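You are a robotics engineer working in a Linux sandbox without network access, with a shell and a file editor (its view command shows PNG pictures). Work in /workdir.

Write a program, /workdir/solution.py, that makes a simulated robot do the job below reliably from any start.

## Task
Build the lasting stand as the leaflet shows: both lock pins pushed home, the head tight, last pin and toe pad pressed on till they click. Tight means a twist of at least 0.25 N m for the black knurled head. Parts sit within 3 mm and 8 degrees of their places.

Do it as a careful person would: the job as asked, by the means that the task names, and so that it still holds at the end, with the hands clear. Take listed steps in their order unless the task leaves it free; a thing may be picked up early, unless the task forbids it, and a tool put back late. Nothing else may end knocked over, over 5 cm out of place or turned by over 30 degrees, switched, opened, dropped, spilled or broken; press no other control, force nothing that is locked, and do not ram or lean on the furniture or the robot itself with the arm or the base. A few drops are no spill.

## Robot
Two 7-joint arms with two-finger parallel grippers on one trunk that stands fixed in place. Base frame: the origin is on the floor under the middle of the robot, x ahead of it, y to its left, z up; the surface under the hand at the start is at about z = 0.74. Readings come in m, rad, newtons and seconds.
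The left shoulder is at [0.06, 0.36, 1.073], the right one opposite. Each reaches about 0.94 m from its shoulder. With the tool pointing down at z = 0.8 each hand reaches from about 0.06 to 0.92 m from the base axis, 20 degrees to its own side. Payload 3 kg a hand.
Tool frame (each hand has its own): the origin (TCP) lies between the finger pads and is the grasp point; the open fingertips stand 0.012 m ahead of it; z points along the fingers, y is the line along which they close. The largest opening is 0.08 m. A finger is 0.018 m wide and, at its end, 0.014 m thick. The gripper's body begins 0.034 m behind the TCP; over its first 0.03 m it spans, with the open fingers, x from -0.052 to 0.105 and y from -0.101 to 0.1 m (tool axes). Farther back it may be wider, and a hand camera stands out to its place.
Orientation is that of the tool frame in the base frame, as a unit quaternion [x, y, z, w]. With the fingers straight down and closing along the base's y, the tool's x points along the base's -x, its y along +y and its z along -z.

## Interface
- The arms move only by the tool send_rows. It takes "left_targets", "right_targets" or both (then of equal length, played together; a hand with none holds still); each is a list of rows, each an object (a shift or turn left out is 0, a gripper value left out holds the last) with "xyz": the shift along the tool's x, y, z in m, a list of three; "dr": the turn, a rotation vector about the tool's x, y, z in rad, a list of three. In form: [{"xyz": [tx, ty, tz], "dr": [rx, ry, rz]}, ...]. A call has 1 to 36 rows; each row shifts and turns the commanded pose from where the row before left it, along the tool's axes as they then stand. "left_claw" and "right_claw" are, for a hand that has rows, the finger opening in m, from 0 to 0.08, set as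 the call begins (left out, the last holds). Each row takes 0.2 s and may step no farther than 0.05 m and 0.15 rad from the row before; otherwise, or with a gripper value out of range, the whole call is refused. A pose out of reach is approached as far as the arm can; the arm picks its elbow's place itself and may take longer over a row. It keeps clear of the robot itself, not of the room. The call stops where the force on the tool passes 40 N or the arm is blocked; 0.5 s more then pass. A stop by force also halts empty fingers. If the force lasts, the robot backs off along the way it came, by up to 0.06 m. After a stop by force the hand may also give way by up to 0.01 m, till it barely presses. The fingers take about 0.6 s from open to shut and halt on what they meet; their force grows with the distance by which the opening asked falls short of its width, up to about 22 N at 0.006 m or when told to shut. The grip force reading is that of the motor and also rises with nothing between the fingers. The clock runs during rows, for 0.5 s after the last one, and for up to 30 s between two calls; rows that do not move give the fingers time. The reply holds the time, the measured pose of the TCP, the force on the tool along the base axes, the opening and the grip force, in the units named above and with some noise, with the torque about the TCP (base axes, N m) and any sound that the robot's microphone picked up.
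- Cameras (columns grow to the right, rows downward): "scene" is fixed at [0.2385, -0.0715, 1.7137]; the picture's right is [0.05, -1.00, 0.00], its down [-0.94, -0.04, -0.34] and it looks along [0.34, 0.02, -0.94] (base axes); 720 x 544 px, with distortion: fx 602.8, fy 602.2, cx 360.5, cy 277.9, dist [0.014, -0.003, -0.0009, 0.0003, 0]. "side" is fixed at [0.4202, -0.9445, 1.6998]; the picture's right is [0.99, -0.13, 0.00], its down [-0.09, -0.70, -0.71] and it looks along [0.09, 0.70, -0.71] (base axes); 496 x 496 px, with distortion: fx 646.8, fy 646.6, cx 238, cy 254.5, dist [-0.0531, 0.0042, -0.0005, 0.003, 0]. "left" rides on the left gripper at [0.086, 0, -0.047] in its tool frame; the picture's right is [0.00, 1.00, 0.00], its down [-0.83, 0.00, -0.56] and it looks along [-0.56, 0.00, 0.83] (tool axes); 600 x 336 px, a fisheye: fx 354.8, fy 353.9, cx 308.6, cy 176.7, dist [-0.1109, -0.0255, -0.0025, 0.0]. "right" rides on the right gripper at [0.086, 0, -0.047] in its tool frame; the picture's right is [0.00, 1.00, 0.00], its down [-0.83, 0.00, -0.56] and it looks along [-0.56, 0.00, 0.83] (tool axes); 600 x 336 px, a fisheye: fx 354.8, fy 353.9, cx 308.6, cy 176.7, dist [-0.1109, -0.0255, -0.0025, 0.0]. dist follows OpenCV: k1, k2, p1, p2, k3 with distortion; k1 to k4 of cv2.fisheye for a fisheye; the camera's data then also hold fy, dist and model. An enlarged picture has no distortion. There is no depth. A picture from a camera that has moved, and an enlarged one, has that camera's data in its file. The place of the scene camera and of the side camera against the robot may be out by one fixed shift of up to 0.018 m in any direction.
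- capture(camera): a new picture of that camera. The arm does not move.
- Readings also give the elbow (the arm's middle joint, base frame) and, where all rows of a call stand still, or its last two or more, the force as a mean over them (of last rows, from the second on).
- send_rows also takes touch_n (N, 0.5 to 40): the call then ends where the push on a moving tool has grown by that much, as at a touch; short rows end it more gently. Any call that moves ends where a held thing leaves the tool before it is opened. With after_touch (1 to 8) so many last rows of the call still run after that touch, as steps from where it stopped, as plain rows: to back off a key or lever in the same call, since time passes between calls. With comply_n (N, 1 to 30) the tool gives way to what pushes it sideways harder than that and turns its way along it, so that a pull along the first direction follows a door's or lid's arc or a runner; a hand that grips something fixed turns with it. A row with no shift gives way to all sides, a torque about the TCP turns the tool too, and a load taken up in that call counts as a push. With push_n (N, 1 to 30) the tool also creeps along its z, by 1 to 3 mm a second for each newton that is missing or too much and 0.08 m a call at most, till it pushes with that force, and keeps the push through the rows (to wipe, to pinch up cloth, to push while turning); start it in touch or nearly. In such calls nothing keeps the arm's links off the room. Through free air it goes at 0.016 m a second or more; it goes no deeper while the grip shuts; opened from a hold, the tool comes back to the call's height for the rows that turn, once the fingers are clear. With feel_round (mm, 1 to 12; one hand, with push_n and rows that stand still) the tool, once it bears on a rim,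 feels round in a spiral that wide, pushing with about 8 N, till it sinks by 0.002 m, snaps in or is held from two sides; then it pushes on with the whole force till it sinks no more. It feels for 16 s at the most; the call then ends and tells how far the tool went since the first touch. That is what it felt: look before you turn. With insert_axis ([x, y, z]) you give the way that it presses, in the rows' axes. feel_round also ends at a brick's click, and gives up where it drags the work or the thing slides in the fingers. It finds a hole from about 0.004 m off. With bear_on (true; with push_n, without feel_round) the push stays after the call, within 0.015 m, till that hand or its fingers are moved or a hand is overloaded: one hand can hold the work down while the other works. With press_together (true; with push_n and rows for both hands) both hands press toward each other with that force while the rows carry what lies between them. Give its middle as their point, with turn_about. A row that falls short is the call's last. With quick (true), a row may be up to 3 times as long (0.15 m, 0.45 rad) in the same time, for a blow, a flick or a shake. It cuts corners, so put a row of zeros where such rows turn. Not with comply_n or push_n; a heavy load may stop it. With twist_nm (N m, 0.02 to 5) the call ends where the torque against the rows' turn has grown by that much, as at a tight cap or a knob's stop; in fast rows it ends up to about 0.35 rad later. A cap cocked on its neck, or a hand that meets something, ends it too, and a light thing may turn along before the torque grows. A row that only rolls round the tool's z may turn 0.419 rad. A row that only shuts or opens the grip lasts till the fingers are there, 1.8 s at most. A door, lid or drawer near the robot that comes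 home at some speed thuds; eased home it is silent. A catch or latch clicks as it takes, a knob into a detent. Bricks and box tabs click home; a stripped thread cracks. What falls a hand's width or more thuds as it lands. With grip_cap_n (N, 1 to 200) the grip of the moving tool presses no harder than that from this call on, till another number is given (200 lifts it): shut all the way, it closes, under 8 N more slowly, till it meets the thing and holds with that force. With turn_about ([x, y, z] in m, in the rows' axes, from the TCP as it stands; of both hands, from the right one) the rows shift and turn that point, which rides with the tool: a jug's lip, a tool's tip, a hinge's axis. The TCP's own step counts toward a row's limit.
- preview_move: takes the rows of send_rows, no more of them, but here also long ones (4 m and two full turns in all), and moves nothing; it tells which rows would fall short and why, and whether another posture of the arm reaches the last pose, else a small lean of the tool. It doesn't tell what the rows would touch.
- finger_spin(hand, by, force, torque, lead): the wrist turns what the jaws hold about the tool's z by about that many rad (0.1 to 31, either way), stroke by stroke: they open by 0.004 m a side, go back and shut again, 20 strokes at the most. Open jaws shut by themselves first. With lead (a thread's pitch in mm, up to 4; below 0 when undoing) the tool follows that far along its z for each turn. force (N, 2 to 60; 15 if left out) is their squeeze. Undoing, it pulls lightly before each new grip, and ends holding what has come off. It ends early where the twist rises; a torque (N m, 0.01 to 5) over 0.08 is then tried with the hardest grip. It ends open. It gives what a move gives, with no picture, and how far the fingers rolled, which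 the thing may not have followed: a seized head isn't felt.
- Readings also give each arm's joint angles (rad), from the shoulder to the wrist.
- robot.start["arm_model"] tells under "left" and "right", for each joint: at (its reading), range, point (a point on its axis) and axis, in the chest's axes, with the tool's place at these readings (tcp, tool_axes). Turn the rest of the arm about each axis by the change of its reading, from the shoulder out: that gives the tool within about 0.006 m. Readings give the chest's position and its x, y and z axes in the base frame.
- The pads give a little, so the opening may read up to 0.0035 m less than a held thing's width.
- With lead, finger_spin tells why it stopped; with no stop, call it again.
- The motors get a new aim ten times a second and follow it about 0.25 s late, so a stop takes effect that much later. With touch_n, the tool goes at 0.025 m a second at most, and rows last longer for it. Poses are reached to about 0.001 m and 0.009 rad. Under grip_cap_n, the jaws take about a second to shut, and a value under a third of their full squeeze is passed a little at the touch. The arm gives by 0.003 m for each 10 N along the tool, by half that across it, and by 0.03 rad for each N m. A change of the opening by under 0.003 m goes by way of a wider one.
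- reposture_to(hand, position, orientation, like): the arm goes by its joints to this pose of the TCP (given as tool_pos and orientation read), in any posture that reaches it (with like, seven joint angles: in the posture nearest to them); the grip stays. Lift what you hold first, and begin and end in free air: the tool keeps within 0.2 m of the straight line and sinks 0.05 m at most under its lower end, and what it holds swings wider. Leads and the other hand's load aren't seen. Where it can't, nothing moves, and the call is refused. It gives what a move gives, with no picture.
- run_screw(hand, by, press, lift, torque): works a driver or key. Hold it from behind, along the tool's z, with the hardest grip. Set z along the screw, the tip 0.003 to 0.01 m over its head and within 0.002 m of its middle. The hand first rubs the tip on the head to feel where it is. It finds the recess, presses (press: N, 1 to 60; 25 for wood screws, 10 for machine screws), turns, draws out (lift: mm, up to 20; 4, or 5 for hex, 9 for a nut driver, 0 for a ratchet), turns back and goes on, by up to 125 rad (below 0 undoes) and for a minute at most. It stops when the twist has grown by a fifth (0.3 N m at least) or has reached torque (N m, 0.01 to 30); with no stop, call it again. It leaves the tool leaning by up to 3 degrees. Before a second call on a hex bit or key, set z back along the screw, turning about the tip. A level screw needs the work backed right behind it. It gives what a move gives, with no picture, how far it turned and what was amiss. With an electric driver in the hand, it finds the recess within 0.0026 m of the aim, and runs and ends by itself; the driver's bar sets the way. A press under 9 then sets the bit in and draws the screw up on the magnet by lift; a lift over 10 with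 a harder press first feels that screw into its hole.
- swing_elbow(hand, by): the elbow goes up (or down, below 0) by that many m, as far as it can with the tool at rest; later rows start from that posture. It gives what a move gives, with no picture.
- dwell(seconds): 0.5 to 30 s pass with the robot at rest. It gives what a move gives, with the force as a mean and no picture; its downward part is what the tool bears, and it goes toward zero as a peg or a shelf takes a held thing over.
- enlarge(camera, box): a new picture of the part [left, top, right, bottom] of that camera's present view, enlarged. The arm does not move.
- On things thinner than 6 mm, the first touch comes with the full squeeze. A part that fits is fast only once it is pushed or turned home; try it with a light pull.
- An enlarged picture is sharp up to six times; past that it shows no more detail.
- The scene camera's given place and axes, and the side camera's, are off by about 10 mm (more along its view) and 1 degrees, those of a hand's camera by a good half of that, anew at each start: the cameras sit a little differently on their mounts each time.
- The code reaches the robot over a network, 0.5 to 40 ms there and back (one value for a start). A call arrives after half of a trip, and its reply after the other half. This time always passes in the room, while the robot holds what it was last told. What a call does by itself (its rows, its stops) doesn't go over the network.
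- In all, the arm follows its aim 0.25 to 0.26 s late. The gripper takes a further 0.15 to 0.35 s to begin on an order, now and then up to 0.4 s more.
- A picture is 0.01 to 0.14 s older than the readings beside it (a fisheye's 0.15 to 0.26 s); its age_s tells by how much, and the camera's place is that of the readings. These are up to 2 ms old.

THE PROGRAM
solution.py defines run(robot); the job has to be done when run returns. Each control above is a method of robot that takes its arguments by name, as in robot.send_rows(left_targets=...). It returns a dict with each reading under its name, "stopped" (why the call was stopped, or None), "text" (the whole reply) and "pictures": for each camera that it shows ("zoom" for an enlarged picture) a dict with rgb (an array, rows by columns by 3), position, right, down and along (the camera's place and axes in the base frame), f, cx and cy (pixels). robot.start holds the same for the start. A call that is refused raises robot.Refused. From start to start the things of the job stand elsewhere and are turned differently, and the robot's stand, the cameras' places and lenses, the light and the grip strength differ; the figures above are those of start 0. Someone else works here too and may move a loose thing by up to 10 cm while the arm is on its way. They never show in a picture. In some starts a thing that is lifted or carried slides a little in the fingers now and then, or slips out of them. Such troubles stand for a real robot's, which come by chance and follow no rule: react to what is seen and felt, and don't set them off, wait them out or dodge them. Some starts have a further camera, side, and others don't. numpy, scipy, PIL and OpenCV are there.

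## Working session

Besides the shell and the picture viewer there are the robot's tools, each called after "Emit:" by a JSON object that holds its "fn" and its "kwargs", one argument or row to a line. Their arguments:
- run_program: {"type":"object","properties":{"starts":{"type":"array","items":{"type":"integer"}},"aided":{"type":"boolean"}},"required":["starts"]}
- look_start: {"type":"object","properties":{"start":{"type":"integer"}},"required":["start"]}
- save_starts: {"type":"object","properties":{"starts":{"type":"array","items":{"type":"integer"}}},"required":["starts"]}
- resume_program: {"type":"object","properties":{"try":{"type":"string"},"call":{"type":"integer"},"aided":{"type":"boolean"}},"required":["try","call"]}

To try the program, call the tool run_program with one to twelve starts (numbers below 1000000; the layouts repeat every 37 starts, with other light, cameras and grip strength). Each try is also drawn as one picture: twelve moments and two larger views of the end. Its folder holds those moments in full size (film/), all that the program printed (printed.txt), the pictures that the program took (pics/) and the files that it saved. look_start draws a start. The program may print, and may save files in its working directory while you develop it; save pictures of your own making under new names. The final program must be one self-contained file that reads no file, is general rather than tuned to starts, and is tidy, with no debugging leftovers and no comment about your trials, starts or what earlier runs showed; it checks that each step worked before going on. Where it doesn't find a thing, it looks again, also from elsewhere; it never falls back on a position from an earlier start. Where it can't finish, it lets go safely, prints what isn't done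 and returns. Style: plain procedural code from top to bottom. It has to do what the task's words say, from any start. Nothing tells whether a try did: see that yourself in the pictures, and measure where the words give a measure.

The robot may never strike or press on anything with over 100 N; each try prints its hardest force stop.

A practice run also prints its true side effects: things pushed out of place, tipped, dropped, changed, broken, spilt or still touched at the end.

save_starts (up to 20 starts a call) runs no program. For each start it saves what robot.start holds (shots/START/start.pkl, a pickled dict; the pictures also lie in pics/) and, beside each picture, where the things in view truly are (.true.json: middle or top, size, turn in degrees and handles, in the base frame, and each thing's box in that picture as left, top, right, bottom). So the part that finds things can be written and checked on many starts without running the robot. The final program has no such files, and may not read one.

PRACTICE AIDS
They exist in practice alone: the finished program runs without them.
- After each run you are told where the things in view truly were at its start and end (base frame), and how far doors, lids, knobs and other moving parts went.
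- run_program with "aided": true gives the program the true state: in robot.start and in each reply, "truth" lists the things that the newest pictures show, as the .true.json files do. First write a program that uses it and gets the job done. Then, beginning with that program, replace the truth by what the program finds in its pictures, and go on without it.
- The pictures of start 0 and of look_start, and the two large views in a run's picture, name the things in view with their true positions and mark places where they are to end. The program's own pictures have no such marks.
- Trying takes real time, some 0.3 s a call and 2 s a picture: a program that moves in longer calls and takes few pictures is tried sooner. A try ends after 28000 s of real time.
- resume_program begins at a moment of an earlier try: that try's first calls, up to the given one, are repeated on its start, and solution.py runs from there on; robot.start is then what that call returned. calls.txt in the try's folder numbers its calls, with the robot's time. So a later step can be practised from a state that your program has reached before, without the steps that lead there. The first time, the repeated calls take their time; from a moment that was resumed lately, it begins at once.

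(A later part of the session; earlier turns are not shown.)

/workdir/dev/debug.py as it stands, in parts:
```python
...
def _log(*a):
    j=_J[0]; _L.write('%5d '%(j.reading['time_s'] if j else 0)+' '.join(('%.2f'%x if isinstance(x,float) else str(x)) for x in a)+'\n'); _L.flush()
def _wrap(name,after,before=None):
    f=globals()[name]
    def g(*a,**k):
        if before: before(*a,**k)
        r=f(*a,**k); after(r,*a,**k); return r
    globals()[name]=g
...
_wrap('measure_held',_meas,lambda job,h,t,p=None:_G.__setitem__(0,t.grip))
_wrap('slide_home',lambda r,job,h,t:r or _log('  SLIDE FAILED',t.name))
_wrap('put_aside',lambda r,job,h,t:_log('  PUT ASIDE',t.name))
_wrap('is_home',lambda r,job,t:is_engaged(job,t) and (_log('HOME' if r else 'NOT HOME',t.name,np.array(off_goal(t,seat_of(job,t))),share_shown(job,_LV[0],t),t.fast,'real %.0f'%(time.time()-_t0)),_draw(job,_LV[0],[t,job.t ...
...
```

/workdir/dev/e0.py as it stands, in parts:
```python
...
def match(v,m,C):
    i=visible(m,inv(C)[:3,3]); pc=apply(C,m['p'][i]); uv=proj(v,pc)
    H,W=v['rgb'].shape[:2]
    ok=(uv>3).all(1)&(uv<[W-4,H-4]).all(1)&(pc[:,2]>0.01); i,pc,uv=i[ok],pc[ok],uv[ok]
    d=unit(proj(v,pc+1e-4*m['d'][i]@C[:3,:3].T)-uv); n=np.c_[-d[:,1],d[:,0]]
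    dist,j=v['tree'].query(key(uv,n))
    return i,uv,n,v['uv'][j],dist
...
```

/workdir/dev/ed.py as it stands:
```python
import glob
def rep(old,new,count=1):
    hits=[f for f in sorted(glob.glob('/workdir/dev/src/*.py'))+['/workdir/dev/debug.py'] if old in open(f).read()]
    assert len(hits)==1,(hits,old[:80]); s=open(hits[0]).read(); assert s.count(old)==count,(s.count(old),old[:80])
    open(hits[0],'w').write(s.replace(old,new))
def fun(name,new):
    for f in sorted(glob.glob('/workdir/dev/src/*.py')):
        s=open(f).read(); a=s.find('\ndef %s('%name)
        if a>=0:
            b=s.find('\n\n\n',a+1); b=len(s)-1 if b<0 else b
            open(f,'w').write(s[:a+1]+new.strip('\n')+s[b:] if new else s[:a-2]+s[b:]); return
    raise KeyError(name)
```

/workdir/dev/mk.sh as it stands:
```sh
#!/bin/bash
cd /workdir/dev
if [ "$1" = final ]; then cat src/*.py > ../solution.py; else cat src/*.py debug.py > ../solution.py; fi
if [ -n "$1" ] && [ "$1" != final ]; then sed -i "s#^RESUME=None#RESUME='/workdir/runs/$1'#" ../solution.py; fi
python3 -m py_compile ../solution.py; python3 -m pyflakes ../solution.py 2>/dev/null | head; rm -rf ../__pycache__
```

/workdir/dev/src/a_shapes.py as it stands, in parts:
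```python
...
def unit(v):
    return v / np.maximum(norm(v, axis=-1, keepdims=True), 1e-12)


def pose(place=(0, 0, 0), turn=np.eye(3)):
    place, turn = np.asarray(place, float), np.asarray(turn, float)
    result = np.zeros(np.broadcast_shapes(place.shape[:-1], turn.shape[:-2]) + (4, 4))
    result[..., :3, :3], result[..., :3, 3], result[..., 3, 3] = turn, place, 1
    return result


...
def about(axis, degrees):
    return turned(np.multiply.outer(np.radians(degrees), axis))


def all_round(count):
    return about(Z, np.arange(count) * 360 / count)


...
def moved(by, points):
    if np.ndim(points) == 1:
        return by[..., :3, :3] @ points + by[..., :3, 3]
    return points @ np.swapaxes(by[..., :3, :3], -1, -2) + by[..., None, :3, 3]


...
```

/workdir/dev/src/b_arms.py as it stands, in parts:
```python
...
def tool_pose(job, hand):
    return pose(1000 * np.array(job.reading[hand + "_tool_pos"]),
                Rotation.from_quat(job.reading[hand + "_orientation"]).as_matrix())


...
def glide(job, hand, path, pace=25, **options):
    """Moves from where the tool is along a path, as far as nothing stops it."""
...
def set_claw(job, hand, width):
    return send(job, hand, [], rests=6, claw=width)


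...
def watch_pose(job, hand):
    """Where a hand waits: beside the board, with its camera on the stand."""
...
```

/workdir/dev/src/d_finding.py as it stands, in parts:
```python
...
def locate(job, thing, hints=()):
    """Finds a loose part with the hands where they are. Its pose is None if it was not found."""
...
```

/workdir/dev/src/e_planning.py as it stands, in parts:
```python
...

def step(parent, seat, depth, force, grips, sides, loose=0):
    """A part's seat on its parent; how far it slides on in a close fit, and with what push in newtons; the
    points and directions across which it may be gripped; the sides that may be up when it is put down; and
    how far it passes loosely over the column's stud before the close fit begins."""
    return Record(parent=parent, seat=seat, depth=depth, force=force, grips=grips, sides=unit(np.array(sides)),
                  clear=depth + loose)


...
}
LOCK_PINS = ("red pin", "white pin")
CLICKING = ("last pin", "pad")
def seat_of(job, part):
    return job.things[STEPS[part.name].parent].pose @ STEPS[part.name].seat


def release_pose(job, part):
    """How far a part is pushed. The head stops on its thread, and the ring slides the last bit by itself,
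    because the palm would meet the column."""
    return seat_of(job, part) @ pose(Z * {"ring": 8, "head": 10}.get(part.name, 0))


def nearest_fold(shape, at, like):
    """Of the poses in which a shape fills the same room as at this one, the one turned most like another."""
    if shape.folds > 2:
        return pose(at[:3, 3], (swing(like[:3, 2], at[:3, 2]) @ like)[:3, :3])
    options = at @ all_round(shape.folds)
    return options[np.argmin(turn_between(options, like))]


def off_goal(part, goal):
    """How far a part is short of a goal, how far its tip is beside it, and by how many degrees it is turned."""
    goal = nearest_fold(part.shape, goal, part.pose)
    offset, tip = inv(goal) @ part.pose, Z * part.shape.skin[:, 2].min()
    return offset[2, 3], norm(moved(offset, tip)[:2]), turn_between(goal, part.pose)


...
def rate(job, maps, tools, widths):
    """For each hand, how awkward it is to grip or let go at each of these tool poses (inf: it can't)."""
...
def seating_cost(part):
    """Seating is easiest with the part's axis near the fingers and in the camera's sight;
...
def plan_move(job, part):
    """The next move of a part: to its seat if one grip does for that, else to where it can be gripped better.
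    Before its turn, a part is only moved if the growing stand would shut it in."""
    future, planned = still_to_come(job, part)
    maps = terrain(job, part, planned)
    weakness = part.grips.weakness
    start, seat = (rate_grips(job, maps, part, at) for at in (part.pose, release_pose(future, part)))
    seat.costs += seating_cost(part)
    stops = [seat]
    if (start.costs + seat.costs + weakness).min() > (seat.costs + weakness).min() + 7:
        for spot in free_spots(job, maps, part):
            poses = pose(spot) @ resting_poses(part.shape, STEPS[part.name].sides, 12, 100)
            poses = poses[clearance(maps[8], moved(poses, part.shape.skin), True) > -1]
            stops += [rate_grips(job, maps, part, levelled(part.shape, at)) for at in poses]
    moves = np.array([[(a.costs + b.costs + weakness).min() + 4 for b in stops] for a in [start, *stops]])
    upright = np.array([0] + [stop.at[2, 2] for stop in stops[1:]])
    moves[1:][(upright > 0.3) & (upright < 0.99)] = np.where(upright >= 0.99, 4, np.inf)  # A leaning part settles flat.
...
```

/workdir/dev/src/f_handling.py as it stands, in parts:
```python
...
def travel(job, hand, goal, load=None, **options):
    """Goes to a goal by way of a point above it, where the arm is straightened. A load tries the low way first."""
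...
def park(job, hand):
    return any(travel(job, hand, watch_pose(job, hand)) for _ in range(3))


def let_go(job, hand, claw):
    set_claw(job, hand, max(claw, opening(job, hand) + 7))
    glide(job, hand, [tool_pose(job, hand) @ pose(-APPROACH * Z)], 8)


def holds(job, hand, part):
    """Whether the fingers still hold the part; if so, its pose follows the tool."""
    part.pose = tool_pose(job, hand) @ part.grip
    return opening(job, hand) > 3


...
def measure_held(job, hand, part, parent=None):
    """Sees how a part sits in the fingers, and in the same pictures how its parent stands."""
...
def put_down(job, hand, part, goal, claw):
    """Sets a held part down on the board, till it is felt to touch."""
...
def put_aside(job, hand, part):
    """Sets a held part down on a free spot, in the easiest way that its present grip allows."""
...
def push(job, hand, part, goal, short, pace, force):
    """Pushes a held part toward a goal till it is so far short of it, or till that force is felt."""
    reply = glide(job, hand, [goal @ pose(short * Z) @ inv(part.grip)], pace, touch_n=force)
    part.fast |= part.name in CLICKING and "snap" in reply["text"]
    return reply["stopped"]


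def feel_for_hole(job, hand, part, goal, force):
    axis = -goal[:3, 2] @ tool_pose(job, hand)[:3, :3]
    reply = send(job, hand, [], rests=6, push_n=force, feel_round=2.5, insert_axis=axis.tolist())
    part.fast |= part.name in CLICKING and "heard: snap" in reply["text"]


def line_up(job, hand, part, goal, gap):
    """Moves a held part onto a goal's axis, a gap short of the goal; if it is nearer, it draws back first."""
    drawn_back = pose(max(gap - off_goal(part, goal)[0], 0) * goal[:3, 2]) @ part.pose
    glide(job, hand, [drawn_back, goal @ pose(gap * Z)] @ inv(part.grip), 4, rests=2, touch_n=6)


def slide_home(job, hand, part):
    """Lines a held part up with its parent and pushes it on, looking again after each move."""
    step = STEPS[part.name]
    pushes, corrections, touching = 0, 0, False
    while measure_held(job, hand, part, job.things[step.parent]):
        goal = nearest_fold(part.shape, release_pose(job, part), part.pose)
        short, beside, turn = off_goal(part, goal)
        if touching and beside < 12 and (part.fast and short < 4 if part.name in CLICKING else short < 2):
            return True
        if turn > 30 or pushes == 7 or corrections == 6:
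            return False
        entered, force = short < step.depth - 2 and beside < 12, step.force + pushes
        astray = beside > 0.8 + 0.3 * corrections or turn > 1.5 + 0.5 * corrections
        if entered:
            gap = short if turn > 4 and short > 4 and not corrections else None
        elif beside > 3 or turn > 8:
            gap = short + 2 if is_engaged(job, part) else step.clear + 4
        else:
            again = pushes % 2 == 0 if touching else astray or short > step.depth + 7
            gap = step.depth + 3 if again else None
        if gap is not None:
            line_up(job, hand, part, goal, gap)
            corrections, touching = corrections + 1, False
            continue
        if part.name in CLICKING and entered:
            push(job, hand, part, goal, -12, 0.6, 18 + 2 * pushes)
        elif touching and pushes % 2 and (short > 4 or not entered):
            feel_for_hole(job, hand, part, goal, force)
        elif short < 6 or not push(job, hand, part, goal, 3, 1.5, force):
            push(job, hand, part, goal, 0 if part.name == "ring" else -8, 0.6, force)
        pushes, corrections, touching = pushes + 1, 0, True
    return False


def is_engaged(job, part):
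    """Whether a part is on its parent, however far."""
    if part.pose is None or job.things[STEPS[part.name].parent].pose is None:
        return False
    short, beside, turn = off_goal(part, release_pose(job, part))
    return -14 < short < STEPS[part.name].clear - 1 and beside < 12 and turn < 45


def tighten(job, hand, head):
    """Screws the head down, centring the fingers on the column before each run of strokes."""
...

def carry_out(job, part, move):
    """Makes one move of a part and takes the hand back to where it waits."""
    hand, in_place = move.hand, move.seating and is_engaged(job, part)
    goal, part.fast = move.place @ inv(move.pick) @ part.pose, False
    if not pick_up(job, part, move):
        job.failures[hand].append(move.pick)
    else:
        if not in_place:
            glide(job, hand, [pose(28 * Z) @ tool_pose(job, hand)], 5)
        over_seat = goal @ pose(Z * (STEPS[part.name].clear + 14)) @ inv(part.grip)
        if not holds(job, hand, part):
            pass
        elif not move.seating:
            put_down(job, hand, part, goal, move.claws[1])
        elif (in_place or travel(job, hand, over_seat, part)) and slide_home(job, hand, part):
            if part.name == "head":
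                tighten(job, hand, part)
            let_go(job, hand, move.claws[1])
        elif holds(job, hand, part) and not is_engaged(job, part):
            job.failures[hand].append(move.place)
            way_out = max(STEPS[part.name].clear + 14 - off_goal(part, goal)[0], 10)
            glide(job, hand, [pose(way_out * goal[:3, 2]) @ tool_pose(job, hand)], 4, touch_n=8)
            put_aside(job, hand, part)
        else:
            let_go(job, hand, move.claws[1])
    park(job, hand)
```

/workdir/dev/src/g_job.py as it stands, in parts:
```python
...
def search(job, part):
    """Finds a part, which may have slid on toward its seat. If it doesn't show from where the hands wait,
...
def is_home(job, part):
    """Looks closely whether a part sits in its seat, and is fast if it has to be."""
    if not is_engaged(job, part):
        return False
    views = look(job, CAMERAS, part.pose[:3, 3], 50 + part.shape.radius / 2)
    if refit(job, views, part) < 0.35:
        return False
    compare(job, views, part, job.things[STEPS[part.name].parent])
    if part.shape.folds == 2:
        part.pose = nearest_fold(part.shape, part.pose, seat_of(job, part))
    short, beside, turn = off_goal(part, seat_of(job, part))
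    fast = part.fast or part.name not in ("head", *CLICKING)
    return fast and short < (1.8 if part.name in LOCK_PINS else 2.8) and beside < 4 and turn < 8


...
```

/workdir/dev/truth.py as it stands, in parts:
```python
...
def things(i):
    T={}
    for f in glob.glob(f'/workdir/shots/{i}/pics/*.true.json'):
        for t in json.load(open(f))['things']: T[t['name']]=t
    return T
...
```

```bash
cd /workdir && cat > dev/lg.py <<'E'
import sys,re,glob,os
def brief(d,a=0,b=1e9,level=1):
    out=[]; began=False
    for l in open(d+'/log.txt'):
        m=re.match(r'\s*(\d+) (.*)',l)
        if not m: continue
        t=int(m[1]); s=re.sub(r'\s+',' ',m[2]).strip().replace('[ ','[').replace(' ]',']')
        if not a<=t<=b: continue
        if re.search(r'fixture (tray|leaf|foot 0\.[6-9])|repost . None|travel True|^locate.* 0\.[6-9]\d$|calibrate True',s): continue
        s=re.sub(r' F \[[^]]*\]| ?slid \[[^]]*\] \[[^]]*\]|; the commanded pose.*measured one|stopped in row \d+ \((left|right) han?d?\)?:?| real \d+$|send_r ','',s)
        s=s.replace('it sank and bears again, or is held from two sides','sank').replace('held sh ','').replace(' off ','').replace('the twist at the wrist rose to the torque asked for','TIGHT').replace('heard: ','').replace('the held thing left the tool','SLIP')
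        s=re.sub(r' op [\d.]+$','',s); s=re.sub(r'\b0\.(\d\d)\b',r'\1',s); s=re.sub(r'\.( |\])',r'\1',s); s=re.sub(r' +',' ',s)
        if s.startswith('PLAN'): s=re.sub(r' \[16 16\]|(?<=left) seat|(?<=right) seat','',s[5:]); out.append('\n%d %s:'%(t,s))
        elif s.startswith('pick True'): pass
        elif 'HOME' in s: out.append(re.sub(r' (False|True)$','',s).replace('HOME red pin','R').replace('HOME white pin','W')+'|')
        else: out.append(s+'|')
    return ''.join(out)
if __name__=='__main__':
    for d in sorted(glob.glob('/workdir/runs/%s*'%sys.argv[1])): print('==',os.path.basename(d),brief(d,*map(int,sys.argv[2:])))
E
python3 dev/lg.py 027
```

```text
== 027_start111 
49 column right [0 0 109] w18 -0>-0:86 91[53.3 2.5 0.5]|90 91[42.5 1.8 0.2]|87 92[43.1 0.9 0.2]|r 6 |89 92[1 1.1 0.7]|HOME column [0.1 0.3 0.3] 86|
138 red pin left [0 -10.4 18] w22 -30>-30:83 84[48.8 2 1.1]|79 80[37.6 1.9 2.2]|83 84[34.2 0.8 0.6]|l 4 |78 87[0.6 1.2 0.5]|R [0.9 0.9 2.2] 84|
186 holder left DOWN [0 73.5 24.9] w56 10>10:80 off|l 3 |
227 holder right [0 29.2 15] w24 6>5:r SLIP|travel False right [100.7 637.9 -258.2] joints [0.7 0.8 0.1 1.6 -0.2 0.6 -2.7] dev [1 1.2 0.3 -0.9 -0.8 -0.5 -0.7]|inspect arm 36 [-152 -23 21]|
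250 holder right [0 29.2 15] w24 6>5:86 72[72.8 2.2 0.6]|83 74[45.6 1.1 0.5]|r 3 |80 75[0.2 0.3 1.7]|HOME holder [1.6 0.5 4.3] 88|R [1 1.2 2.7] 82|
299 ring right [0 0.8 15] w40 -5>-5:r SLIP|travel False right [32.5 765.9 -257.8] joints [0.9 1 0.1 1.3 -0.1 0.8 -0.8] dev [1.2 1.4 0.3 -1.3 -0.6 -0.3 1.2]|
323 ring right [0 0.8 15] w40 -4>-6:86 80[54.8 1.3 0.4]|85 75[26 0.8 0.2]|84 79[0.1 0.3 0.7]|HOME ring [1.7 0.3 4.3] 88|R [1 1.2 2.7] 82|
364 arm left [0 -31.1 26.2] w22 -20>-20:89 74[49.4 3 0.8]|89 79[40.5 1.4 0.3]|89 76[23.5 1.1 0.3]|l 3 |89 70[0.8 0.6 0.2]|HOME arm [2.4 0.4 4.1] 94|R [1.1 1.3 3] 80|
404 head right DOWN [0 0.3 19] w37 -5>-5:81 off|r 3 |
447 head left [0 0 19] w37 -1>1:84 65[20.4 1.6 0.5]|83 67[7.1 0.9 0.3]|l 4 |84 68[5.8 1.3 0.3]|l sank|84 73[0.5 1.8 0.8]|finger l None op 55.6 18.50|finger l None op 55.6 15.71|finger l the force on the tool passed its limit at 40 N (the readings are from after the stop) op 38.0 3.63|finger l TIGHT op 57.5 96|HOME head [0.3 0.6 1.5] 84|NOT R [2.7 1.1 2.8] 81|
670 red pin right [0 -1.4 19.7] w22 -44>-40:78 68[2.7 0.5 1.9]|r 4 |78 69[0.8 0.5 1.1]|R [1 1.4 2.9] 81|
703 last pin right [0 0 36] w10 -0>0:84 83[23.5 0.3 0.9]|83 82[12.1 0.1 0.6]|r 5 |81 82[9.5 0.3 0.5]|r None|81 82[2.8 0.4 1.6]|r 22 None snap|79 82[-0.1 0.1 0.4]|HOME last pin [0 0.1 0.8] 87|R [1.2 1.7 3.4] 81|
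764 post right [0 0 68] w14 -0>-1:90 89[50.3 1.2 0.8]|89 87[38.1 0.5 1.7]|r 5 |86 87[0 0.1 1.2]|HOME post [-0.2 0.3 0.4] 87|R [1.2 1.6 3.2] 81|
803 white pin right [0 5 18] w22 10>10:77 87[38.2 4.1 1.2]|77 89[27 2.4 0.7]|77 89[26.3 0.9 0.5]|r 3 |69 91[15.2 2.2 0.5]|r sank|54 88[0.8 2.1 2.1]|NOT W [2.4 1 3.7] 75|
853 white pin left [0 8.2 15.8] w22 29>25:72 93[4.4 6.5 3]|l 3 |70 91[3.4 5.5 2.6]|l 4 |71 91[4.5 7.6 1.4]|l 5 |68 91[4.9 8.8 0.6]|l None|61 73[6.1 11 3.4]|l 7 |62 90[7.9 14.2 2.6]|l 6 |53 40[26.3 14.1 2.7]|l 6 |48 42[27.9 19.2 3.1]|l 6 |65 43[18.5 0.8 1.2]|l 8 |73 90[3.8 5.3 1.8]|l 9 |71 89[5 8 1.5]|SLIDE FAILED white pin|W [1.1 0.9 3.7] 77|R [1.2 1.2 2.6] 82|
926 pad right [0 -5 15] w30 -0>-3:84 87[24.1 2.5 2.2]|80 87[12.4 0.6 1.5]|r 5 snap|82 85[-1.7 0 0.7]|HOME pad [-2.2 0.3 0.6] 89|R [1.2 1.5 3.1] 81|W [1.1 0.9 3.5] 77|
== 027_start113 
49 column left [0 0 109] w18 -0>-0:89 89[56 0.7 0.6]|86 90[42.6 0.8 0.3]|l 6 |85 90[0.7 0.4 0.9]|HOME column [0 0.5 0.3] 89|
134 red pin left [0 -5.3 20.8] w22 -29>-30:81 83[46.5 1.2 1.5]|79 84[35.6 0.6 0.4]|l 4 |74 85[18.4 2 2.1]|l sank|75 87[1.2 2.2 3.9]|R [1 1.1 2.4] 82|
193 holder right [0 29.2 15] w24 5>5:87 73[71.9 2.7 0.6]|85 78[45.3 1.4 0.7]|86 79[44.4 1.5 0.4]|86 78[45 0.9 0.3]|r 3 |83 78[0.6 1 0.4]|HOME holder [1.5 0.3 4.5] 88|R [1.1 1.1 2.6] 79|
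239 ring right [0 0 15] w40 2>-0:84 83[50.9 1.2 0.8]|86 79[27.1 0.9 0.6]|87 80[0 0.4 0.5]|HOME ring [1.8 0.5 4.2] 88|R [1.1 1.3 2.7] 79|
283 arm right [0 -33.2 20.6] w22 20>20:89 75[49.5 2.4 0.5]|90 72[22.7 1.2 0.3]|90 74[23.2 0.4 0.3]|r 3 |89 73[18.2 0.5 1.1]|r sank|88 58[2.3 0.1 2.6]|r 5 |88 61[2.1 0.5 2.2]|r 6 |88 60[2.1 0.5 2.1]|r 7 |88 61[1.8 0.6 1.3]|HOME arm [2.4 0.3 4.1] 95|R [1.2 1.4 3.2] 80|
332 head right [0 0 19] w37 1>-0:pick False 11|inspect head 23 [-195 -143 4]|
346 head left [0 0 19] w37 2>-0:82 69[20.2 1.7 0.7]|81 75[7.9 0.8 1]|l 4 |81 77[5.4 0.5 0.2]|l sank|82 77[0 2.2 0.3]|finger l None op 57.3 18.68|finger l None op 57.6 15.88|finger l TIGHT op 56.5 4.68|HOME head [-0.3 0.4 0.7] 85|R [1.3 0.2 1.7] 75|
571 last pin right [0 0 36] w10 -0>1:83 84[9 2.7 2.2]|83 86[10.8 0.7 0.1]|r 5 |84 86[6 0.1 0.2]|r 20 snap|84 85[0.2 0.1 0.8]|HOME last pin [0.1 0.5 1.9] 83|R [1.5 1.1 2.6] 80|
616 post right [0 0 68] w14 -2>-2:92 90[47.3 3.7 1.7]|90 90[39.4 1.1 0.4]|91 89[39 0.7 0.3]|r 5 |85 89[-0 1.1 0.3]|HOME post [-0.3 0.4 0.4] 89|R [1.4 0.9 2.4] 80|
658 white pin right [0 5 18] w22 10>11:78 92[39.8 2.9 1.6]|75 92[26.7 2.6 0.3]|77 92[25.8 1.2 0.6]|r 3 |77 90[25.8 1.3 1.2]|r sank|65 89[1.7 3.4 2.5]|W [1.7 0.9 3.3] 80|R [1.6 1.4 3] 80|
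709 pad right [0 0 15] w30 0>-1:81 88[20.6 2.2 1.3]|83 87[11.4 1.5 0.2]|83 87[11.3 0.5 0.4]|r 5 snap|81 85[-1.1 0.3 0.4]|HOME pad [-1.7 0.2 0.3] 89|R [1.6 1.6 3.3] 80|W [1.8 0.9 3.7] 81|
== 027_start114 
49 column left [0 0 109] w18 0>0:89 92[57.1 0.8 0.8]|89 92[42 0.9 0.7]|l 6 |89 92[0.8 0.7 0.9]|HOME column [0 0.2 0.4] 88|
129 red pin left [0 -10.4 18] w22 -29>-30:81 83[46.9 0.8 1.4]|80 85[35.7 1.2 0.1]|79 85[36.2 0.1 0.3]|l 4 |75 86[0.4 0.5 0.5]|R [1 1.2 2.6] 82|
179 holder right [0 29.2 15] w24 5>5:89 74[75.1 0.9 0.6]|85 82[44.6 1.4 0.4]|85 80[44.6 0.1 0.6]|r 3 |82 80[17.3 0.7 0.7]|r None|81 83[0.3 0.6 2.8]|HOME holder [1.4 0.5 4.7] 88|R [1.3 1.2 2.7] 80|
245 ring left [0 0 15] w40 -0>-0:88 86[54.6 0.9 1.1]|87 84[27.6 0.9 0.5]|88 82[-0.2 0.6 0.6]|HOME ring [1.8 0.4 4.4] 90|R [1.3 1.1 2.5] 80|
284 arm right [0 -53.8 21.5] w22 30>30 [7 16]:69 73[49 2.1 0.6]|68 73[21.9 1.5 0.3]|68 78[23.4 0.9 0.2]|r 3 |67 65[1.4 0.8 0.5]|HOME arm [2.3 0.5 4] 94|R [1.5 1.6 3.4] 82|
332 head right [0 0 19] w37 -0>-1:88 68[21.3 5.1 1.5]|88 71[8.3 0.5 0.2]|r 4 |87 74[5.5 0.4 0.1]|r sank|88 78[-0 1.4 0.9]|finger r None op 56.4 17.80|finger r None op 56.3 16.23|finger r TIGHT op 56.5 4.01|HOME head [0.7 0.6 0.4] 87|NOT R [1.8 1.6 3.3] 82|
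554 red pin left [0 -6.9 17.8] w22 -44>-40:travel False left [0 0.9 -0.5] joints [1.4 0.5 -0.7 2.2 -1.4 0.3 2.1] dev [-0.5 -0.4 0.3 -0.1 -1.5 0.3 1.1]|pick False 82|NOT R [1.8 1.5 3.2] 82|
575 red pin right [0 -3.7 21.6] w22 -44>-40:78 69[1.7 0.6 1.7]|r 4 |76 69[1.1 0.6 1.5]|R [0.9 1.4 3.1] 79|
610 last pin right [0 0 36] w10 -0>-1:85 83[23.4 2 0.8]|86 84[12.1 0.9 0.4]|r 5 |84 81[6 0.3 0.3]|r 20 snap|85 82[-0 0.3 0.2]|HOME last pin [-0.1 0.1 0.2] 88|R [0.8 1 2.7] 79|
651 post right [0 0 68] w14 -0>-0:90 91[50.8 1.8 0.8]|85 90[37.9 1.1 0.5]|r 5 |79 90[-0.3 0.3 0.8]|HOME post [-0 0.6 0.3] 89|R [0.9 1.4 3.1] 80|
692 white pin left [0 7.8 16.5] w22 30>30:82 92[36.2 1.6 0.4]|85 91[25.3 1.6 0.6]|84 91[26.8 0.3 0.4]|l 3 |64 93[0.6 0.1 0.4]|W [1.5 0.9 3.4] 81|R [1 1.7 3.5] 80|
739 pad right [0 0 15] w30 0>0:84 87[24.6 0.8 0.9]|83 88[10.6 1.3 0.2]|83 88[11.5 0.2 0.2]|r 5 snap|83 74[-1.2 2.1 12.4]|HOME pad [-2 0.1 0.3] 90|R [1 1.9 3.9] 80|W [1.4 1 3.7] 80|
== 027_start115 
47 column left [0 0 109] w18 -0>-0:91 89[52.4 0.9 0.5]|90 90[43.9 0.6 0.2]|l 6 |87 90[1.2 0.5 0.7]|HOME column [-0.1 0.1 0.7] 86|
138 red pin left DOWN [0 6 12] w22 -2>0:81 off|l 3 |
178 red pin right [0 -10.4 18] w22 -30>-30:79 79[47.7 1.8 2.3]|81 77[36.3 1.9 1.5]|81 77[35.9 0.5 0.7]|r 4 |81 77[0.1 0.8 1.6]|R [1 1.2 2.6] 82|
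222 holder left [0 29.2 15] w24 5>5:89 75[73.7 0.7 0.7]|88 78[44.9 0.4 0.2]|l 3 |87 80[4.8 0.6 0.5]|l None|85 82[0.9 0.1 3]|HOME holder [1.5 0.6 4.5] 88|R [1.2 1.2 2.6] 81|
286 ring left [0 0 15] w40 0>-0:86 81[55.1 0.9 1.2]|86 81[26 1.1 0.1]|85 81[0.4 0.5 0.4]|HOME ring [1.7 0.5 4.2] 88|R [1.2 1.3 2.6] 82|
329 arm left [0 -37.5 17.4] w22 5>5:78 70[50.5 2.3 0.6]|77 76[23.7 0.4 0.3]|l 3 |78 67[0.7 0.1 1.7]|HOME arm [2.5 0.2 3.9] 94|R [1.1 0.8 2.4] 81|
369 head right DOWN [0 0 19] w37 1>0:81 off|r 3 |
409 head left [0 0 19] w37 -0>-1:85 71[18 0.6 1.4]|85 74[6.3 1 0.3]|l 4 |85 76[0 1 1.2]|finger l None op 56.8 20.77|finger l None op 55.7 15.71|finger l TIGHT op 55.5 3.58|HOME head [0.7 0.4 0.2] 86|R [1.4 0.9 2.4] 82|
618 last pin right [0 1.6 38.8] w10 -15>-15:81 82[23.8 4.2 0.4]|83 83[13 1.3 0.2]|83 83[12.9 0.2 0.4]|r 5 |82 81[6.2 0.1 0.1]|r 20 None snap|80 80[0 0.3 0.3]|HOME last pin [-0.1 0.2 0.3] 89|R [1.4 0.8 2.1] 82|
664 post right [0 0 68] w14 1>-0:86 92[50.5 2.1 1.1]|85 90[38.3 1.1 0.5]|86 90[38.8 0.8 0.4]|r 5 |77 90[1.2 1.2 2]|HOME post [-0.3 0.6 0.4] 87|R [1.4 0.9 2.5] 82|
707 white pin right [0 5 18] w22 11>10:73 85[43.5 9.6 2.6]|54 91[26.4 4 2.7]|75 89[26.5 1.1 0.9]|r 3 |73 89[25.3 1.2 0.5]|r None|61 67[26 5.1 0.6]|63 70[28 5.6 1.4]|73 71[23 14.2 0.9]|68 75[27.8 1.6 2.5]|r 5 |55 88[3.8 8.4 2.7]|r 6 |56 88[3.8 7.3 0.3]|r 7 |55 88[4.1 9 1.2]|r sank|54 84[3.7 9.6 0.8]|r 9 |55 84[3.4 9.3 0.5]|SLIDE FAILED white pin|NOT W [3.1 0.9 3.5] 78|
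795 white pin left [0 7.8 16.5] w22 34>30:72 92[2.1 1.5 3.2]|l 3 |70 90[5.6 5.8 2.9]|l None|70 91[6.5 7.2 0.2]|l 5 |71 91[6.9 7.7 0.6]|l sank|71 81[7.4 7.6 1.7]|l 7 |71 90[7.3 7.2 1]|l sank|70 36[-1.3 9.6 6.2]|W [-1 0.5 3.3] 72|R [1.6 0.8 1.9] 83|
870 pad right [-6.9 0 18.8] w56 -23>-36:75 87[23.7 1.5 3.1]|75 87[9.6 0.5 1]|r 5 snap|74 83[-1.6 0.4 0.5]|HOME pad [-2.2 0 1.3] 86|R [1.6 0.9 2.4] 83|W [1.1 1 3.5] 79|
```

```bash
cd /workdir/dev && export OMP_NUM_THREADS=1 OPENBLAS_NUM_THREADS=1 && python3 - <<'E'
from ed import *
s=open('src/e_planning.py').read()
a=s.index("def step("); b=s.index("LOCK_PINS =")
s=s[:a]+'''def step(parent, seat, depth, force, grips, sides, loose=0, slack=1.8):
    """A part's seat on its parent; how far it slides on in a close fit, and with what push in newtons; the
    points and directions across which it may be gripped; the sides that may be up when it is put down; how
    far it passes loosely over the column's stud before the close fit begins; and how far short it may end."""
    return Record(parent=parent, seat=seat, depth=depth, force=force, grips=grips, sides=unit(np.array(sides)),
                  clear=depth + loose, slack=slack)


FROM_FRONT = about(Y, -90)
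STEPS = {
    "column": step("foot", pose(22 * Z), 40, 6,
                   [(100 * Z, X), (100 * Z, Y)] + [(60 * Z, way) for way in all_round(12)[:6, :3, 0]], [Z, X]),
    "red pin": step("foot", pose((-23, 0, 46)) @ FROM_FRONT, 33, 4, [(12 * Z, X)], [X]),
    "holder": step("column", pose(80 * Z), 42, 3,
                   [(6 * Z, X), ((0, 28.4, 6), X), ((0, 28.4, 5), Z), ((0, 66, 11), X)], [Z, Z - 2 * Y], 16, 2.8),
    "ring": step("column", pose(90 * Z), 24, 5, [(6 * Z, X)], [Z], 16, 3.3),
    "arm": step("column", pose(102 * Z), 20, 3,
                [((0, y, 11), X) for y in (-42, -70, -105)] + [((0, -150, 32), Y)], [Z, X, -X, Y], 16, 3.8),
    "head": step("column", pose(124 * Z), 5.5, 4, [(16 * Z, X)], [Z, X]),
    "last pin": step("head", pose(23 * Z), 9, 5, [(33 * Z, X), (15 * Z, X)], [X]),
    "post": step("arm", pose((0, -150, 6)), 36, 5, [(z * Z, way) for z in (50, 72) for way in (X, Y)], [X]),
    "white pin": step("arm", pose((-17, -150, 28)) @ FROM_FRONT, 23, 2, [(12 * Z, X)], [X], slack=2),
    "pad": step("post", pose(87 * Z) @ about(Z, 90), 8, 5, [(9 * Z, X), (9 * Z, Y)], [Z, -Z, X, Y], slack=2.8),
}
'''+s[b:]
open('src/e_planning.py','w').write(s)
rep('''    seat.costs += seating_cost(part)
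''','''    drawn_back = pose((STEPS[part.name].clear + 14) * seat.at[:3, 2]) @ seat.tools
    seat.costs = np.maximum(seat.costs, rate(job, maps, drawn_back, part.grips.widths)) + seating_cost(part)
''')
fun('line_up','''
def line_up(job, hand, part, goal, gap):
    """Moves a held part onto a goal's axis, a gap short of the goal; if it is nearer, it draws back first."""
    for _ in range(4):
        drawn_back = pose(max(gap - off_goal(part, goal)[0], 0) * goal[:3, 2]) @ part.pose
        reply = glide(job, hand, [drawn_back, goal @ pose(gap * Z)] @ inv(part.grip), 4, rests=2, touch_n=6)
        if reply["stopped"] or not holds(job, hand, part) or off_goal(part, goal)[1] < 0.45:
            break
''')
fun('slide_home','''
def slide_home(job, hand, part):
    """Lines a held part up with its parent and pushes it on, looking again after each move. The white pin is only
    pushed lightly, as far as it goes freely, since a hard push at the toe would turn the whole stand."""
    step, lightly = STEPS[part.name], part.name == "white pin"
    pushes, corrections, touching = 0, 0, False
    while measure_held(job, hand, part, job.things[step.parent]):
        goal = nearest_fold(part.shape, release_pose(job, part), part.pose)
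        short, beside, turn = off_goal(part, goal)
        entered, force = short < step.depth - 2 and beside < 12, step.force + (0.1 if lightly else 1) * pushes
        if touching and entered and short < (16 if lightly else step.slack + 0.3) and is_fast(part):
            return True
        if turn > 30 or pushes == 8 or corrections == 6:
            return False
        if entered and not lightly:
            gap = short if turn > 4 and short > 4 and not corrections else None
        elif beside > 3 or turn > 8:
            gap = max(short + 2, step.depth + 3) if is_engaged(job, part) else step.clear + 4
        elif touching:
            gap = step.depth + 3 if lightly or pushes % 2 == 0 else None
        else:
            astray = beside > 0.8 + 0.2 * corrections or turn > 1.5 + 0.5 * corrections
            gap = step.depth + 3 if astray or short > step.depth + 7 else None
        if gap is not None:
            line_up(job, hand, part, goal, gap)
            corrections, touching = corrections + 1, False
            continue
        if part.name in CLICKING and entered:
            push(job, hand, part, goal, -12, 0.6, 18 + 2 * pushes)
        elif touching and pushes % 2 and (short > 4 or not entered):
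            feel_for_hole(job, hand, part, goal, force)
        elif short < 6 or not push(job, hand, part, goal, 3, 1.5, force):
            push(job, hand, part, goal, {"ring": 0, "white pin": -1.5}.get(part.name, -8), 0.6, force)
        pushes, corrections, touching = pushes + 1, 0, True
    return False


def is_fast(part):
    return part.fast or part.name not in CLICKING


def press_in(job, pin, move):
    """Presses a lock pin that is in its hole the rest of the way home, with the tips of the shut fingers."""
    tool = pin.pose @ pose(turn=(inv(pin.pose) @ move.pick)[:3, :3])
    corners = moved(tool, np.array([[-8, 0, 10], [8, 0, 10]]))
    corner = corners[np.argmin(corners @ pin.pose[:3, 2])]
    before, beyond = moved(pin.pose, 34 * Z), moved(seat_of(job, pin), 20 * Z)
    if not travel(job, move.hand, pose(before - corner) @ tool, claw=0):
        return False
    glide(job, move.hand, [pose(beyond - corner) @ tool], 0.8, touch_n=STEPS[pin.name].force)
    glide(job, move.hand, [pose(before - corner) @ tool], 4)
    return True
''')
fun('carry_out','''
def bring_to_seat(job, part, move, goal, in_place):
    """Takes a held part to its seat. If it doesn't go on, it is put down again."""
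    hand, clear = move.hand, STEPS[part.name].clear + 14
    arrived = in_place or travel(job, hand, goal @ pose(clear * Z) @ inv(part.grip), part)
    if arrived and slide_home(job, hand, part):
        if part.name == "head":
            tighten(job, hand, part)
    elif holds(job, hand, part) and not is_engaged(job, part):
        job.failures[hand].append(move.place)
        if arrived:
            way_out = max(clear - off_goal(part, goal)[0], 10) * goal[:3, 2]
            glide(job, hand, [pose(way_out) @ tool_pose(job, hand)], 4, touch_n=8)
        return put_aside(job, hand, part)
    let_go(job, hand, move.claws[1])


def carry_out(job, part, move):
    """Makes one move of a part and takes the hand back to where it waits."""
    hand, in_place = move.hand, move.seating and is_engaged(job, part)
    goal, part.fast = move.place @ inv(move.pick) @ part.pose, False
    pressing = in_place and part.name in LOCK_PINS and off_goal(part, goal)[2] < 12
    if not (press_in if pressing else pick_up)(job, part, move):
        job.failures[hand].append(move.pick)
    elif not pressing:
        if not in_place:
            glide(job, hand, [pose(28 * Z) @ tool_pose(job, hand)], 5)
        if holds(job, hand, part) and move.seating:
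            bring_to_seat(job, part, move, goal, in_place)
        elif holds(job, hand, part):
            put_down(job, hand, part, goal, move.claws[1])
    park(job, hand)
''')
rep('''    fast = part.fast or part.name not in ("head", *CLICKING)
    return fast and short < (1.8 if part.name in LOCK_PINS else 2.8) and beside''','''    fast = part.fast or part.name not in ("head", *CLICKING)
    return fast and short < STEPS[part.name].slack and beside''')
rep("travel(job, hand, watch_pose(job, hand)) for","travel(job, hand, watch_pose(job, hand), claw=80) for")
rep("_wrap('put_aside'","_wrap('press_in',lambda r,job,t,m:_log('  PRESS',r))\n_wrap('put_aside'")
E
sed -n '/^def travel/,/^def let_go/p' src/f_handling.py
```

```text
def travel(job, hand, goal, load=None, **options):
    """Goes to a goal by way of a point above it, where the arm is straightened. A load tries the low way first."""
    heights = pose(np.outer(np.linspace(1, 0, 6), Z * np.clip(BOARD + 300 - goal[2, 3], 0, 100))) @ goal
    above = heights[np.argmax(np.isfinite(solve_arm(job.arms[hand], heights)[1]))]
    for target in [goal, above, goal][load is None:]:
        if glide(job, hand, route(job, hand, target, load), 25 if load else 42, rests=2, **options)["stopped"]:
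            break
        if target is above:
            straighten(job, hand, above)
        elif norm((tool_pose(job, hand) - goal)[:3, 3]) < 10 and joint_room(job.arms[hand], joints_now(job, hand)) > 0.08:
            return True
    return False


def park(job, hand):
    return any(travel(job, hand, watch_pose(job, hand), claw=80) for _ in range(3))


def let_go(job, hand, claw):
```

```bash
cd /workdir/dev && python3 - <<'E'
from ed import *
fun('park','''
def park(job, hand):
    if any(travel(job, hand, watch_pose(job, hand)) for _ in range(3)):
        set_claw(job, hand, 80)
''')
rep("_wrap('slide_home'","""def _truth(job,tag):
    if 'truth' in job.robot.start:
        T=job.robot.capture(camera='scene').get('truth'); pickle.dump(T,open('truth_%04d_%s.pkl'%(job.reading['time_s'],tag.replace(' ','')),'wb'))
_wrap('fit_part',lambda r,job,t:_truth(job,t.name))
_wrap('slide_home'""")
E
./mk.sh; python3 -c "print([(s,s%37) for s in (116,117,118,120,121,122,123,126)])"
```

```text
[(116, 5), (117, 6), (118, 7), (120, 9), (121, 10), (122, 11), (123, 12), (126, 15)]
```

Emit:
{"fn": "run_program", "kwargs": {
  "starts": [116,117,120,121,123,133],
  "aided": true
}}

```text
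start 116: the program ran to its end; ended at 88 s after 70 calls; force stops 0; side effects: none; picture: runs/028_start116/film.png
truly, at the start (base frame, m): steel column middle [0.603, 0.279, 0.823], turned 94.0 degrees; red lock pin middle [0.525, -0.27, 0.765], turned -90.0 degrees; yellow tack holder middle [0.549, 0.164, 0.765], turned -19.0 degrees; brass height ring middle [0.725, 0.128, 0.76], turned -173.0 degrees; blue toe arm middle [0.444, -0.017, 0.773], turned 106.0 degrees; square toe post middle [0.69, -0.28, 0.801], turned -90.0 degrees; white lock pin middle [0.52, -0.34, 0.765], turned -90.0 degrees; black knurled head middle [0.623, -0.475, 0.756], turned -6.0 degrees; steel last pin middle [0.69, -0.38, 0.792], turned -90.0 degrees; rubber toe pad middle [0.766, -0.396, 0.759], turned -121.0 degrees; black heel top piece middle [0.689, -0.509, 0.759], turned 3.0 degrees; left-foot cork filler middle [0.795, -0.504, 0.757], turned 3.0 degrees; orange heel lift middle [0.688, -0.591, 0.758], turned 3.0 degrees; stand kit board middle [0.605, -0.08, 0.759], turned -90.0 degrees; green cast foot middle [0.625, -0.079, 0.785], turned -90.0 degrees; cream heel lift middle [0.768, -0.587, 0.758], turned 3.0 degrees
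truly, at the end (base frame, m): steel column middle [0.603, 0.279, 0.823], turned 94.0 degrees; red lock pin middle [0.525, -0.27, 0.765], turned -90.0 degrees; yellow tack holder middle [0.549, 0.164, 0.765], turned -19.0 degrees; brass height ring middle [0.725, 0.128, 0.76], turned -173.0 degrees; blue toe arm middle [0.444, -0.017, 0.773], turned 106.0 degrees; square toe post middle [0.69, -0.28, 0.801], turned -90.0 degrees; white lock pin middle [0.52, -0.34, 0.765], turned -90.0 degrees; black knurled head middle [0.623, -0.475, 0.756], turned -6.0 degrees; steel last pin middle [0.69, -0.38, 0.792], turned -90.0 degrees; rubber toe pad middle [0.766, -0.396, 0.759], turned -121.0 degrees; black heel top piece middle [0.689, -0.509, 0.759], turned 3.0 degrees; orange heel lift middle [0.688, -0.591, 0.758], turned 3.0 degrees; cream heel lift middle [0.768, -0.587, 0.758], turned 3.0 degrees
CRASH ValueError('operands could not be broadcast together with shapes (2,3,4) (3,) ') angle_between:66 < rate:1050 < plan_move:1117 < make_room:1526 < run:1545 < _go:1622 < run:1617

start 117: the program ran to its end; ended at 89 s after 70 calls; force stops 0; side effects: none; picture: runs/028_start117/film.png
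truly, at the start (base frame, m): steel column middle [0.833, 0.141, 0.823], turned 66.0 degrees; red lock pin middle [0.625, -0.07, 0.765], turned -90.0 degrees; yellow tack holder middle [0.644, 0.303, 0.765], turned -60.0 degrees; brass height ring middle [0.827, 0.499, 0.753], turned 161.0 degrees; blue toe arm middle [0.511, 0.017, 0.759], turned -86.0 degrees; square toe post middle [0.79, -0.08, 0.801], turned -90.0 degrees; white lock pin middle [0.62, -0.14, 0.765], turned -90.0 degrees; black knurled head middle [0.825, 0.057, 0.77], turned -97.0 degrees; steel last pin middle [0.79, -0.18, 0.792], turned -90.0 degrees; rubber toe pad middle [0.864, -0.175, 0.76], turned 100.0 degrees; green cast foot middle [0.725, 0.121, 0.785], turned -90.0 degrees; black heel top piece middle [0.807, -0.307, 0.759], turned 0.0 degrees; stand kit board middle [0.705, 0.12, 0.759], turned -90.0 degrees; orange heel lift middle [0.803, -0.388, 0.758], turned 0.0 degrees
truly, at the end (base frame, m): steel column middle [0.833, 0.141, 0.823], turned 66.0 degrees; red lock pin middle [0.625, -0.07, 0.765], turned -90.0 degrees; yellow tack holder middle [0.644, 0.303, 0.765], turned -60.0 degrees; brass height ring middle [0.827, 0.499, 0.753], turned 161.0 degrees; blue toe arm middle [0.511, 0.017, 0.759], turned -86.0 degrees; square toe post middle [0.79, -0.08, 0.801], turned -90.0 degrees; white lock pin middle [0.62, -0.14, 0.765], turned -90.0 degrees; black knurled head middle [0.825, 0.057, 0.77], turned -97.0 degrees; steel last pin middle [0.79, -0.18, 0.792], turned -90.0 degrees; rubber toe pad middle [0.864, -0.175, 0.76], turned 100.0 degrees
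CRASH ValueError('operands could not be broadcast together with shapes (2,3,4) (3,) ') angle_between:66 < rate:1050 < plan_move:1117 < make_room:1526 < run:1545 < _go:1622 < run:1617

start 120: the program ran to its end; ended at 90 s after 70 calls; force stops 0; side effects: none; picture: runs/028_start120/film.png
truly, at the start (base frame, m): steel column middle [0.418, 0.173, 0.809], turned -62.0 degrees; red lock pin middle [0.525, -0.17, 0.765], turned -90.0 degrees; yellow tack holder middle [0.635, 0.343, 0.765], turned 125.0 degrees; brass height ring middle [0.728, 0.207, 0.76], turned 98.0 degrees; blue toe arm middle [0.472, 0.026, 0.775], turned 110.0 degrees; square toe post middle [0.69, -0.18, 0.801], turned -90.0 degrees; white lock pin middle [0.52, -0.24, 0.765], turned -90.0 degrees; black knurled head middle [0.634, -0.36, 0.762], turned -175.0 degrees; steel last pin middle [0.69, -0.28, 0.792], turned -90.0 degrees; rubber toe pad middle [0.767, -0.12, 0.759], turned -42.0 degrees; green cast foot middle [0.625, 0.021, 0.785], turned -90.0 degrees; stand leaflet middle [0.9, 0.156, 0.873], turned -88.0 degrees; stand kit board middle [0.605, 0.02, 0.759], turned -90.0 degrees; black heel top piece middle [0.708, -0.407, 0.759], turned 0.0 degrees
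truly, at the end (base frame, m): steel column middle [0.418, 0.173, 0.809], turned -62.0 degrees; red lock pin middle [0.525, -0.17, 0.765], turned -90.0 degrees; yellow tack holder middle [0.635, 0.343, 0.765], turned 125.0 degrees; brass height ring middle [0.728, 0.207, 0.76], turned 98.0 degrees; blue toe arm middle [0.472, 0.026, 0.775], turned 110.0 degrees; square toe post middle [0.69, -0.18, 0.801], turned -90.0 degrees; white lock pin middle [0.52, -0.24, 0.765], turned -90.0 degrees; black knurled head middle [0.634, -0.36, 0.762], turned -175.0 degrees; steel last pin middle [0.69, -0.28, 0.792], turned -90.0 degrees; rubber toe pad middle [0.767, -0.12, 0.759], turned -42.0 degrees; orange heel lift middle [0.703, -0.488, 0.758], turned 0.0 degrees; black heel top piece middle [0.708, -0.407, 0.759], turned 0.0 degrees
CRASH ValueError('operands could not be broadcast together with shapes (2,3,4) (3,) ') angle_between:66 < rate:1050 < plan_move:1117 < make_room:1526 < run:1545 < _go:1622 < run:1617

start 121: the program ran to its end; ended at 90 s after 70 calls; force stops 0; side effects: none; picture: runs/028_start121/film.png
truly, at the start (base frame, m): steel column middle [0.557, 0.314, 0.823], turned -89.0 degrees; red lock pin middle [0.625, -0.12, 0.765], turned -90.0 degrees; yellow tack holder middle [0.63, 0.342, 0.765], turned -90.0 degrees; brass height ring middle [0.7, 0.373, 0.76], turned 162.0 degrees; blue toe arm middle [0.56, 0.158, 0.775], turned 69.0 degrees; square toe post middle [0.79, -0.13, 0.801], turned -90.0 degrees; white lock pin middle [0.62, -0.19, 0.765], turned -90.0 degrees; black knurled head middle [0.629, -0.328, 0.758], turned 5.0 degrees; steel last pin middle [0.79, -0.23, 0.792], turned -90.0 degrees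; rubber toe pad middle [0.731, -0.269, 0.763], turned 77.0 degrees; black heel top piece middle [0.807, -0.357, 0.759], turned 0.0 degrees; stand kit board middle [0.705, 0.07, 0.759], turned -90.0 degrees; orange heel lift middle [0.803, -0.438, 0.758], turned 0.0 degrees; green cast foot middle [0.725, 0.071, 0.785], turned -90.0 degrees; left-foot cork filler middle [0.914, -0.356, 0.757], turned 0.0 degrees; cream heel lift middle [0.883, -0.438, 0.758], turned 0.0 degrees
truly, at the end (base frame, m): steel column middle [0.557, 0.314, 0.823], turned -89.0 degrees; red lock pin middle [0.625, -0.12, 0.765], turned -90.0 degrees; yellow tack holder middle [0.63, 0.342, 0.765], turned -90.0 degrees; brass height ring middle [0.7, 0.373, 0.76], turned 162.0 degrees; blue toe arm middle [0.56, 0.158, 0.775], turned 69.0 degrees; square toe post middle [0.79, -0.13, 0.801], turned -90.0 degrees; white lock pin middle [0.62, -0.19, 0.765], turned -90.0 degrees; black knurled head middle [0.629, -0.328, 0.758], turned 5.0 degrees; steel last pin middle [0.79, -0.23, 0.792], turned -90.0 degrees; rubber toe pad middle [0.731, -0.269, 0.763], turned 77.0 degrees
CRASH ValueError('operands could not be broadcast together with shapes (2,3,4) (3,) ') angle_between:66 < rate:1050 < plan_move:1117 < make_room:1526 < run:1545 < _go:1622 < run:1617

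start 123: the program ran to its end; ended at 89 s after 70 calls; force stops 0; side effects: none; picture: runs/028_start123/film.png
truly, at the start (base frame, m): steel column middle [0.679, 0.418, 0.823], turned 170.0 degrees; red lock pin middle [0.475, -0.12, 0.765], turned -90.0 degrees; yellow tack holder middle [0.402, 0.377, 0.765], turned -35.0 degrees; brass height ring middle [0.528, 0.215, 0.76], turned -168.0 degrees; blue toe arm middle [0.453, 0.067, 0.775], turned -90.0 degrees; square toe post middle [0.64, -0.13, 0.801], turned -90.0 degrees; white lock pin middle [0.47, -0.19, 0.765], turned -90.0 degrees; black knurled head middle [0.369, -0.179, 0.756], turned -67.0 degrees; steel last pin middle [0.64, -0.23, 0.792], turned -90.0 degrees; rubber toe pad middle [0.368, -0.033, 0.749], turned 16.0 degrees; green cast foot middle [0.575, 0.071, 0.785], turned -90.0 degrees; stand kit board middle [0.555, 0.07, 0.759], turned -90.0 degrees; black heel top piece middle [0.657, -0.357, 0.759], turned 0.0 degrees
truly, at the end (base frame, m): steel column middle [0.679, 0.418, 0.823], turned 170.0 degrees; red lock pin middle [0.475, -0.12, 0.765], turned -90.0 degrees; yellow tack holder middle [0.402, 0.377, 0.765], turned -35.0 degrees; brass height ring middle [0.528, 0.215, 0.76], turned -168.0 degrees; blue toe arm middle [0.453, 0.067, 0.775], turned -90.0 degrees; square toe post middle [0.64, -0.13, 0.801], turned -90.0 degrees; white lock pin middle [0.47, -0.19, 0.765], turned -90.0 degrees; black knurled head middle [0.369, -0.179, 0.756], turned -67.0 degrees; steel last pin middle [0.64, -0.23, 0.792], turned -90.0 degrees; rubber toe pad middle [0.368, -0.033, 0.749], turned 16.0 degrees; black heel top piece middle [0.657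, -0.357, 0.759], turned 0.0 degrees; orange heel lift middle [0.653, -0.438, 0.758], turned 0.0 degrees; cream heel lift middle [0.733, -0.438, 0.758], turned 0.0 degrees; left-foot cork filler middle [0.763, -0.357, 0.757], turned 0.0 degrees
CRASH ValueError('operands could not be broadcast together with shapes (2,3,4) (3,) ') angle_between:66 < rate:1050 < plan_move:1117 < make_room:1526 < run:1545 < _go:1622 < run:1617

start 133: the program ran to its end; ended at 88 s after 70 calls; force stops 0; side effects: none; picture: runs/028_start133/film.png
truly, at the start (base frame, m): steel column middle [0.77, 0.319, 0.823], turned -78.0 degrees; red lock pin middle [0.675, -0.17, 0.765], turned -90.0 degrees; yellow tack holder middle [0.649, 0.307, 0.765], turned 111.0 degrees; brass height ring middle [0.762, 0.224, 0.76], turned -99.0 degrees; blue toe arm middle [0.611, 0.074, 0.775], turned 84.0 degrees; square toe post middle [0.84, -0.18, 0.801], turned -90.0 degrees; white lock pin middle [0.67, -0.24, 0.765], turned -90.0 degrees; black knurled head middle [0.677, -0.371, 0.758], turned -178.0 degrees; steel last pin middle [0.84, -0.28, 0.792], turned -90.0 degrees; rubber toe pad middle [0.774, -0.294, 0.763], turned -54.0 degrees; stand kit board middle [0.755, 0.02, 0.759], turned -90.0 degrees; green cast foot middle [0.775, 0.021, 0.785], turned -90.0 degrees
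truly, at the end (base frame, m): steel column middle [0.77, 0.319, 0.823], turned -78.0 degrees; red lock pin middle [0.675, -0.17, 0.765], turned -90.0 degrees; yellow tack holder middle [0.649, 0.307, 0.765], turned 111.0 degrees; brass height ring middle [0.762, 0.224, 0.76], turned -99.0 degrees; blue toe arm middle [0.611, 0.074, 0.775], turned 84.0 degrees; square toe post middle [0.84, -0.18, 0.801], turned -90.0 degrees; white lock pin middle [0.67, -0.24, 0.765], turned -90.0 degrees; black knurled head middle [0.677, -0.371, 0.758], turned -178.0 degrees; steel last pin middle [0.84, -0.28, 0.792], turned -90.0 degrees; rubber toe pad middle [0.774, -0.294, 0.763], turned -54.0 degrees
CRASH ValueError('operands could not be broadcast together with shapes (2,3,4) (3,) ') angle_between:66 < rate:1050 < plan_move:1117 < make_room:1526 < run:1545 < _go:1622 < run:1617
```

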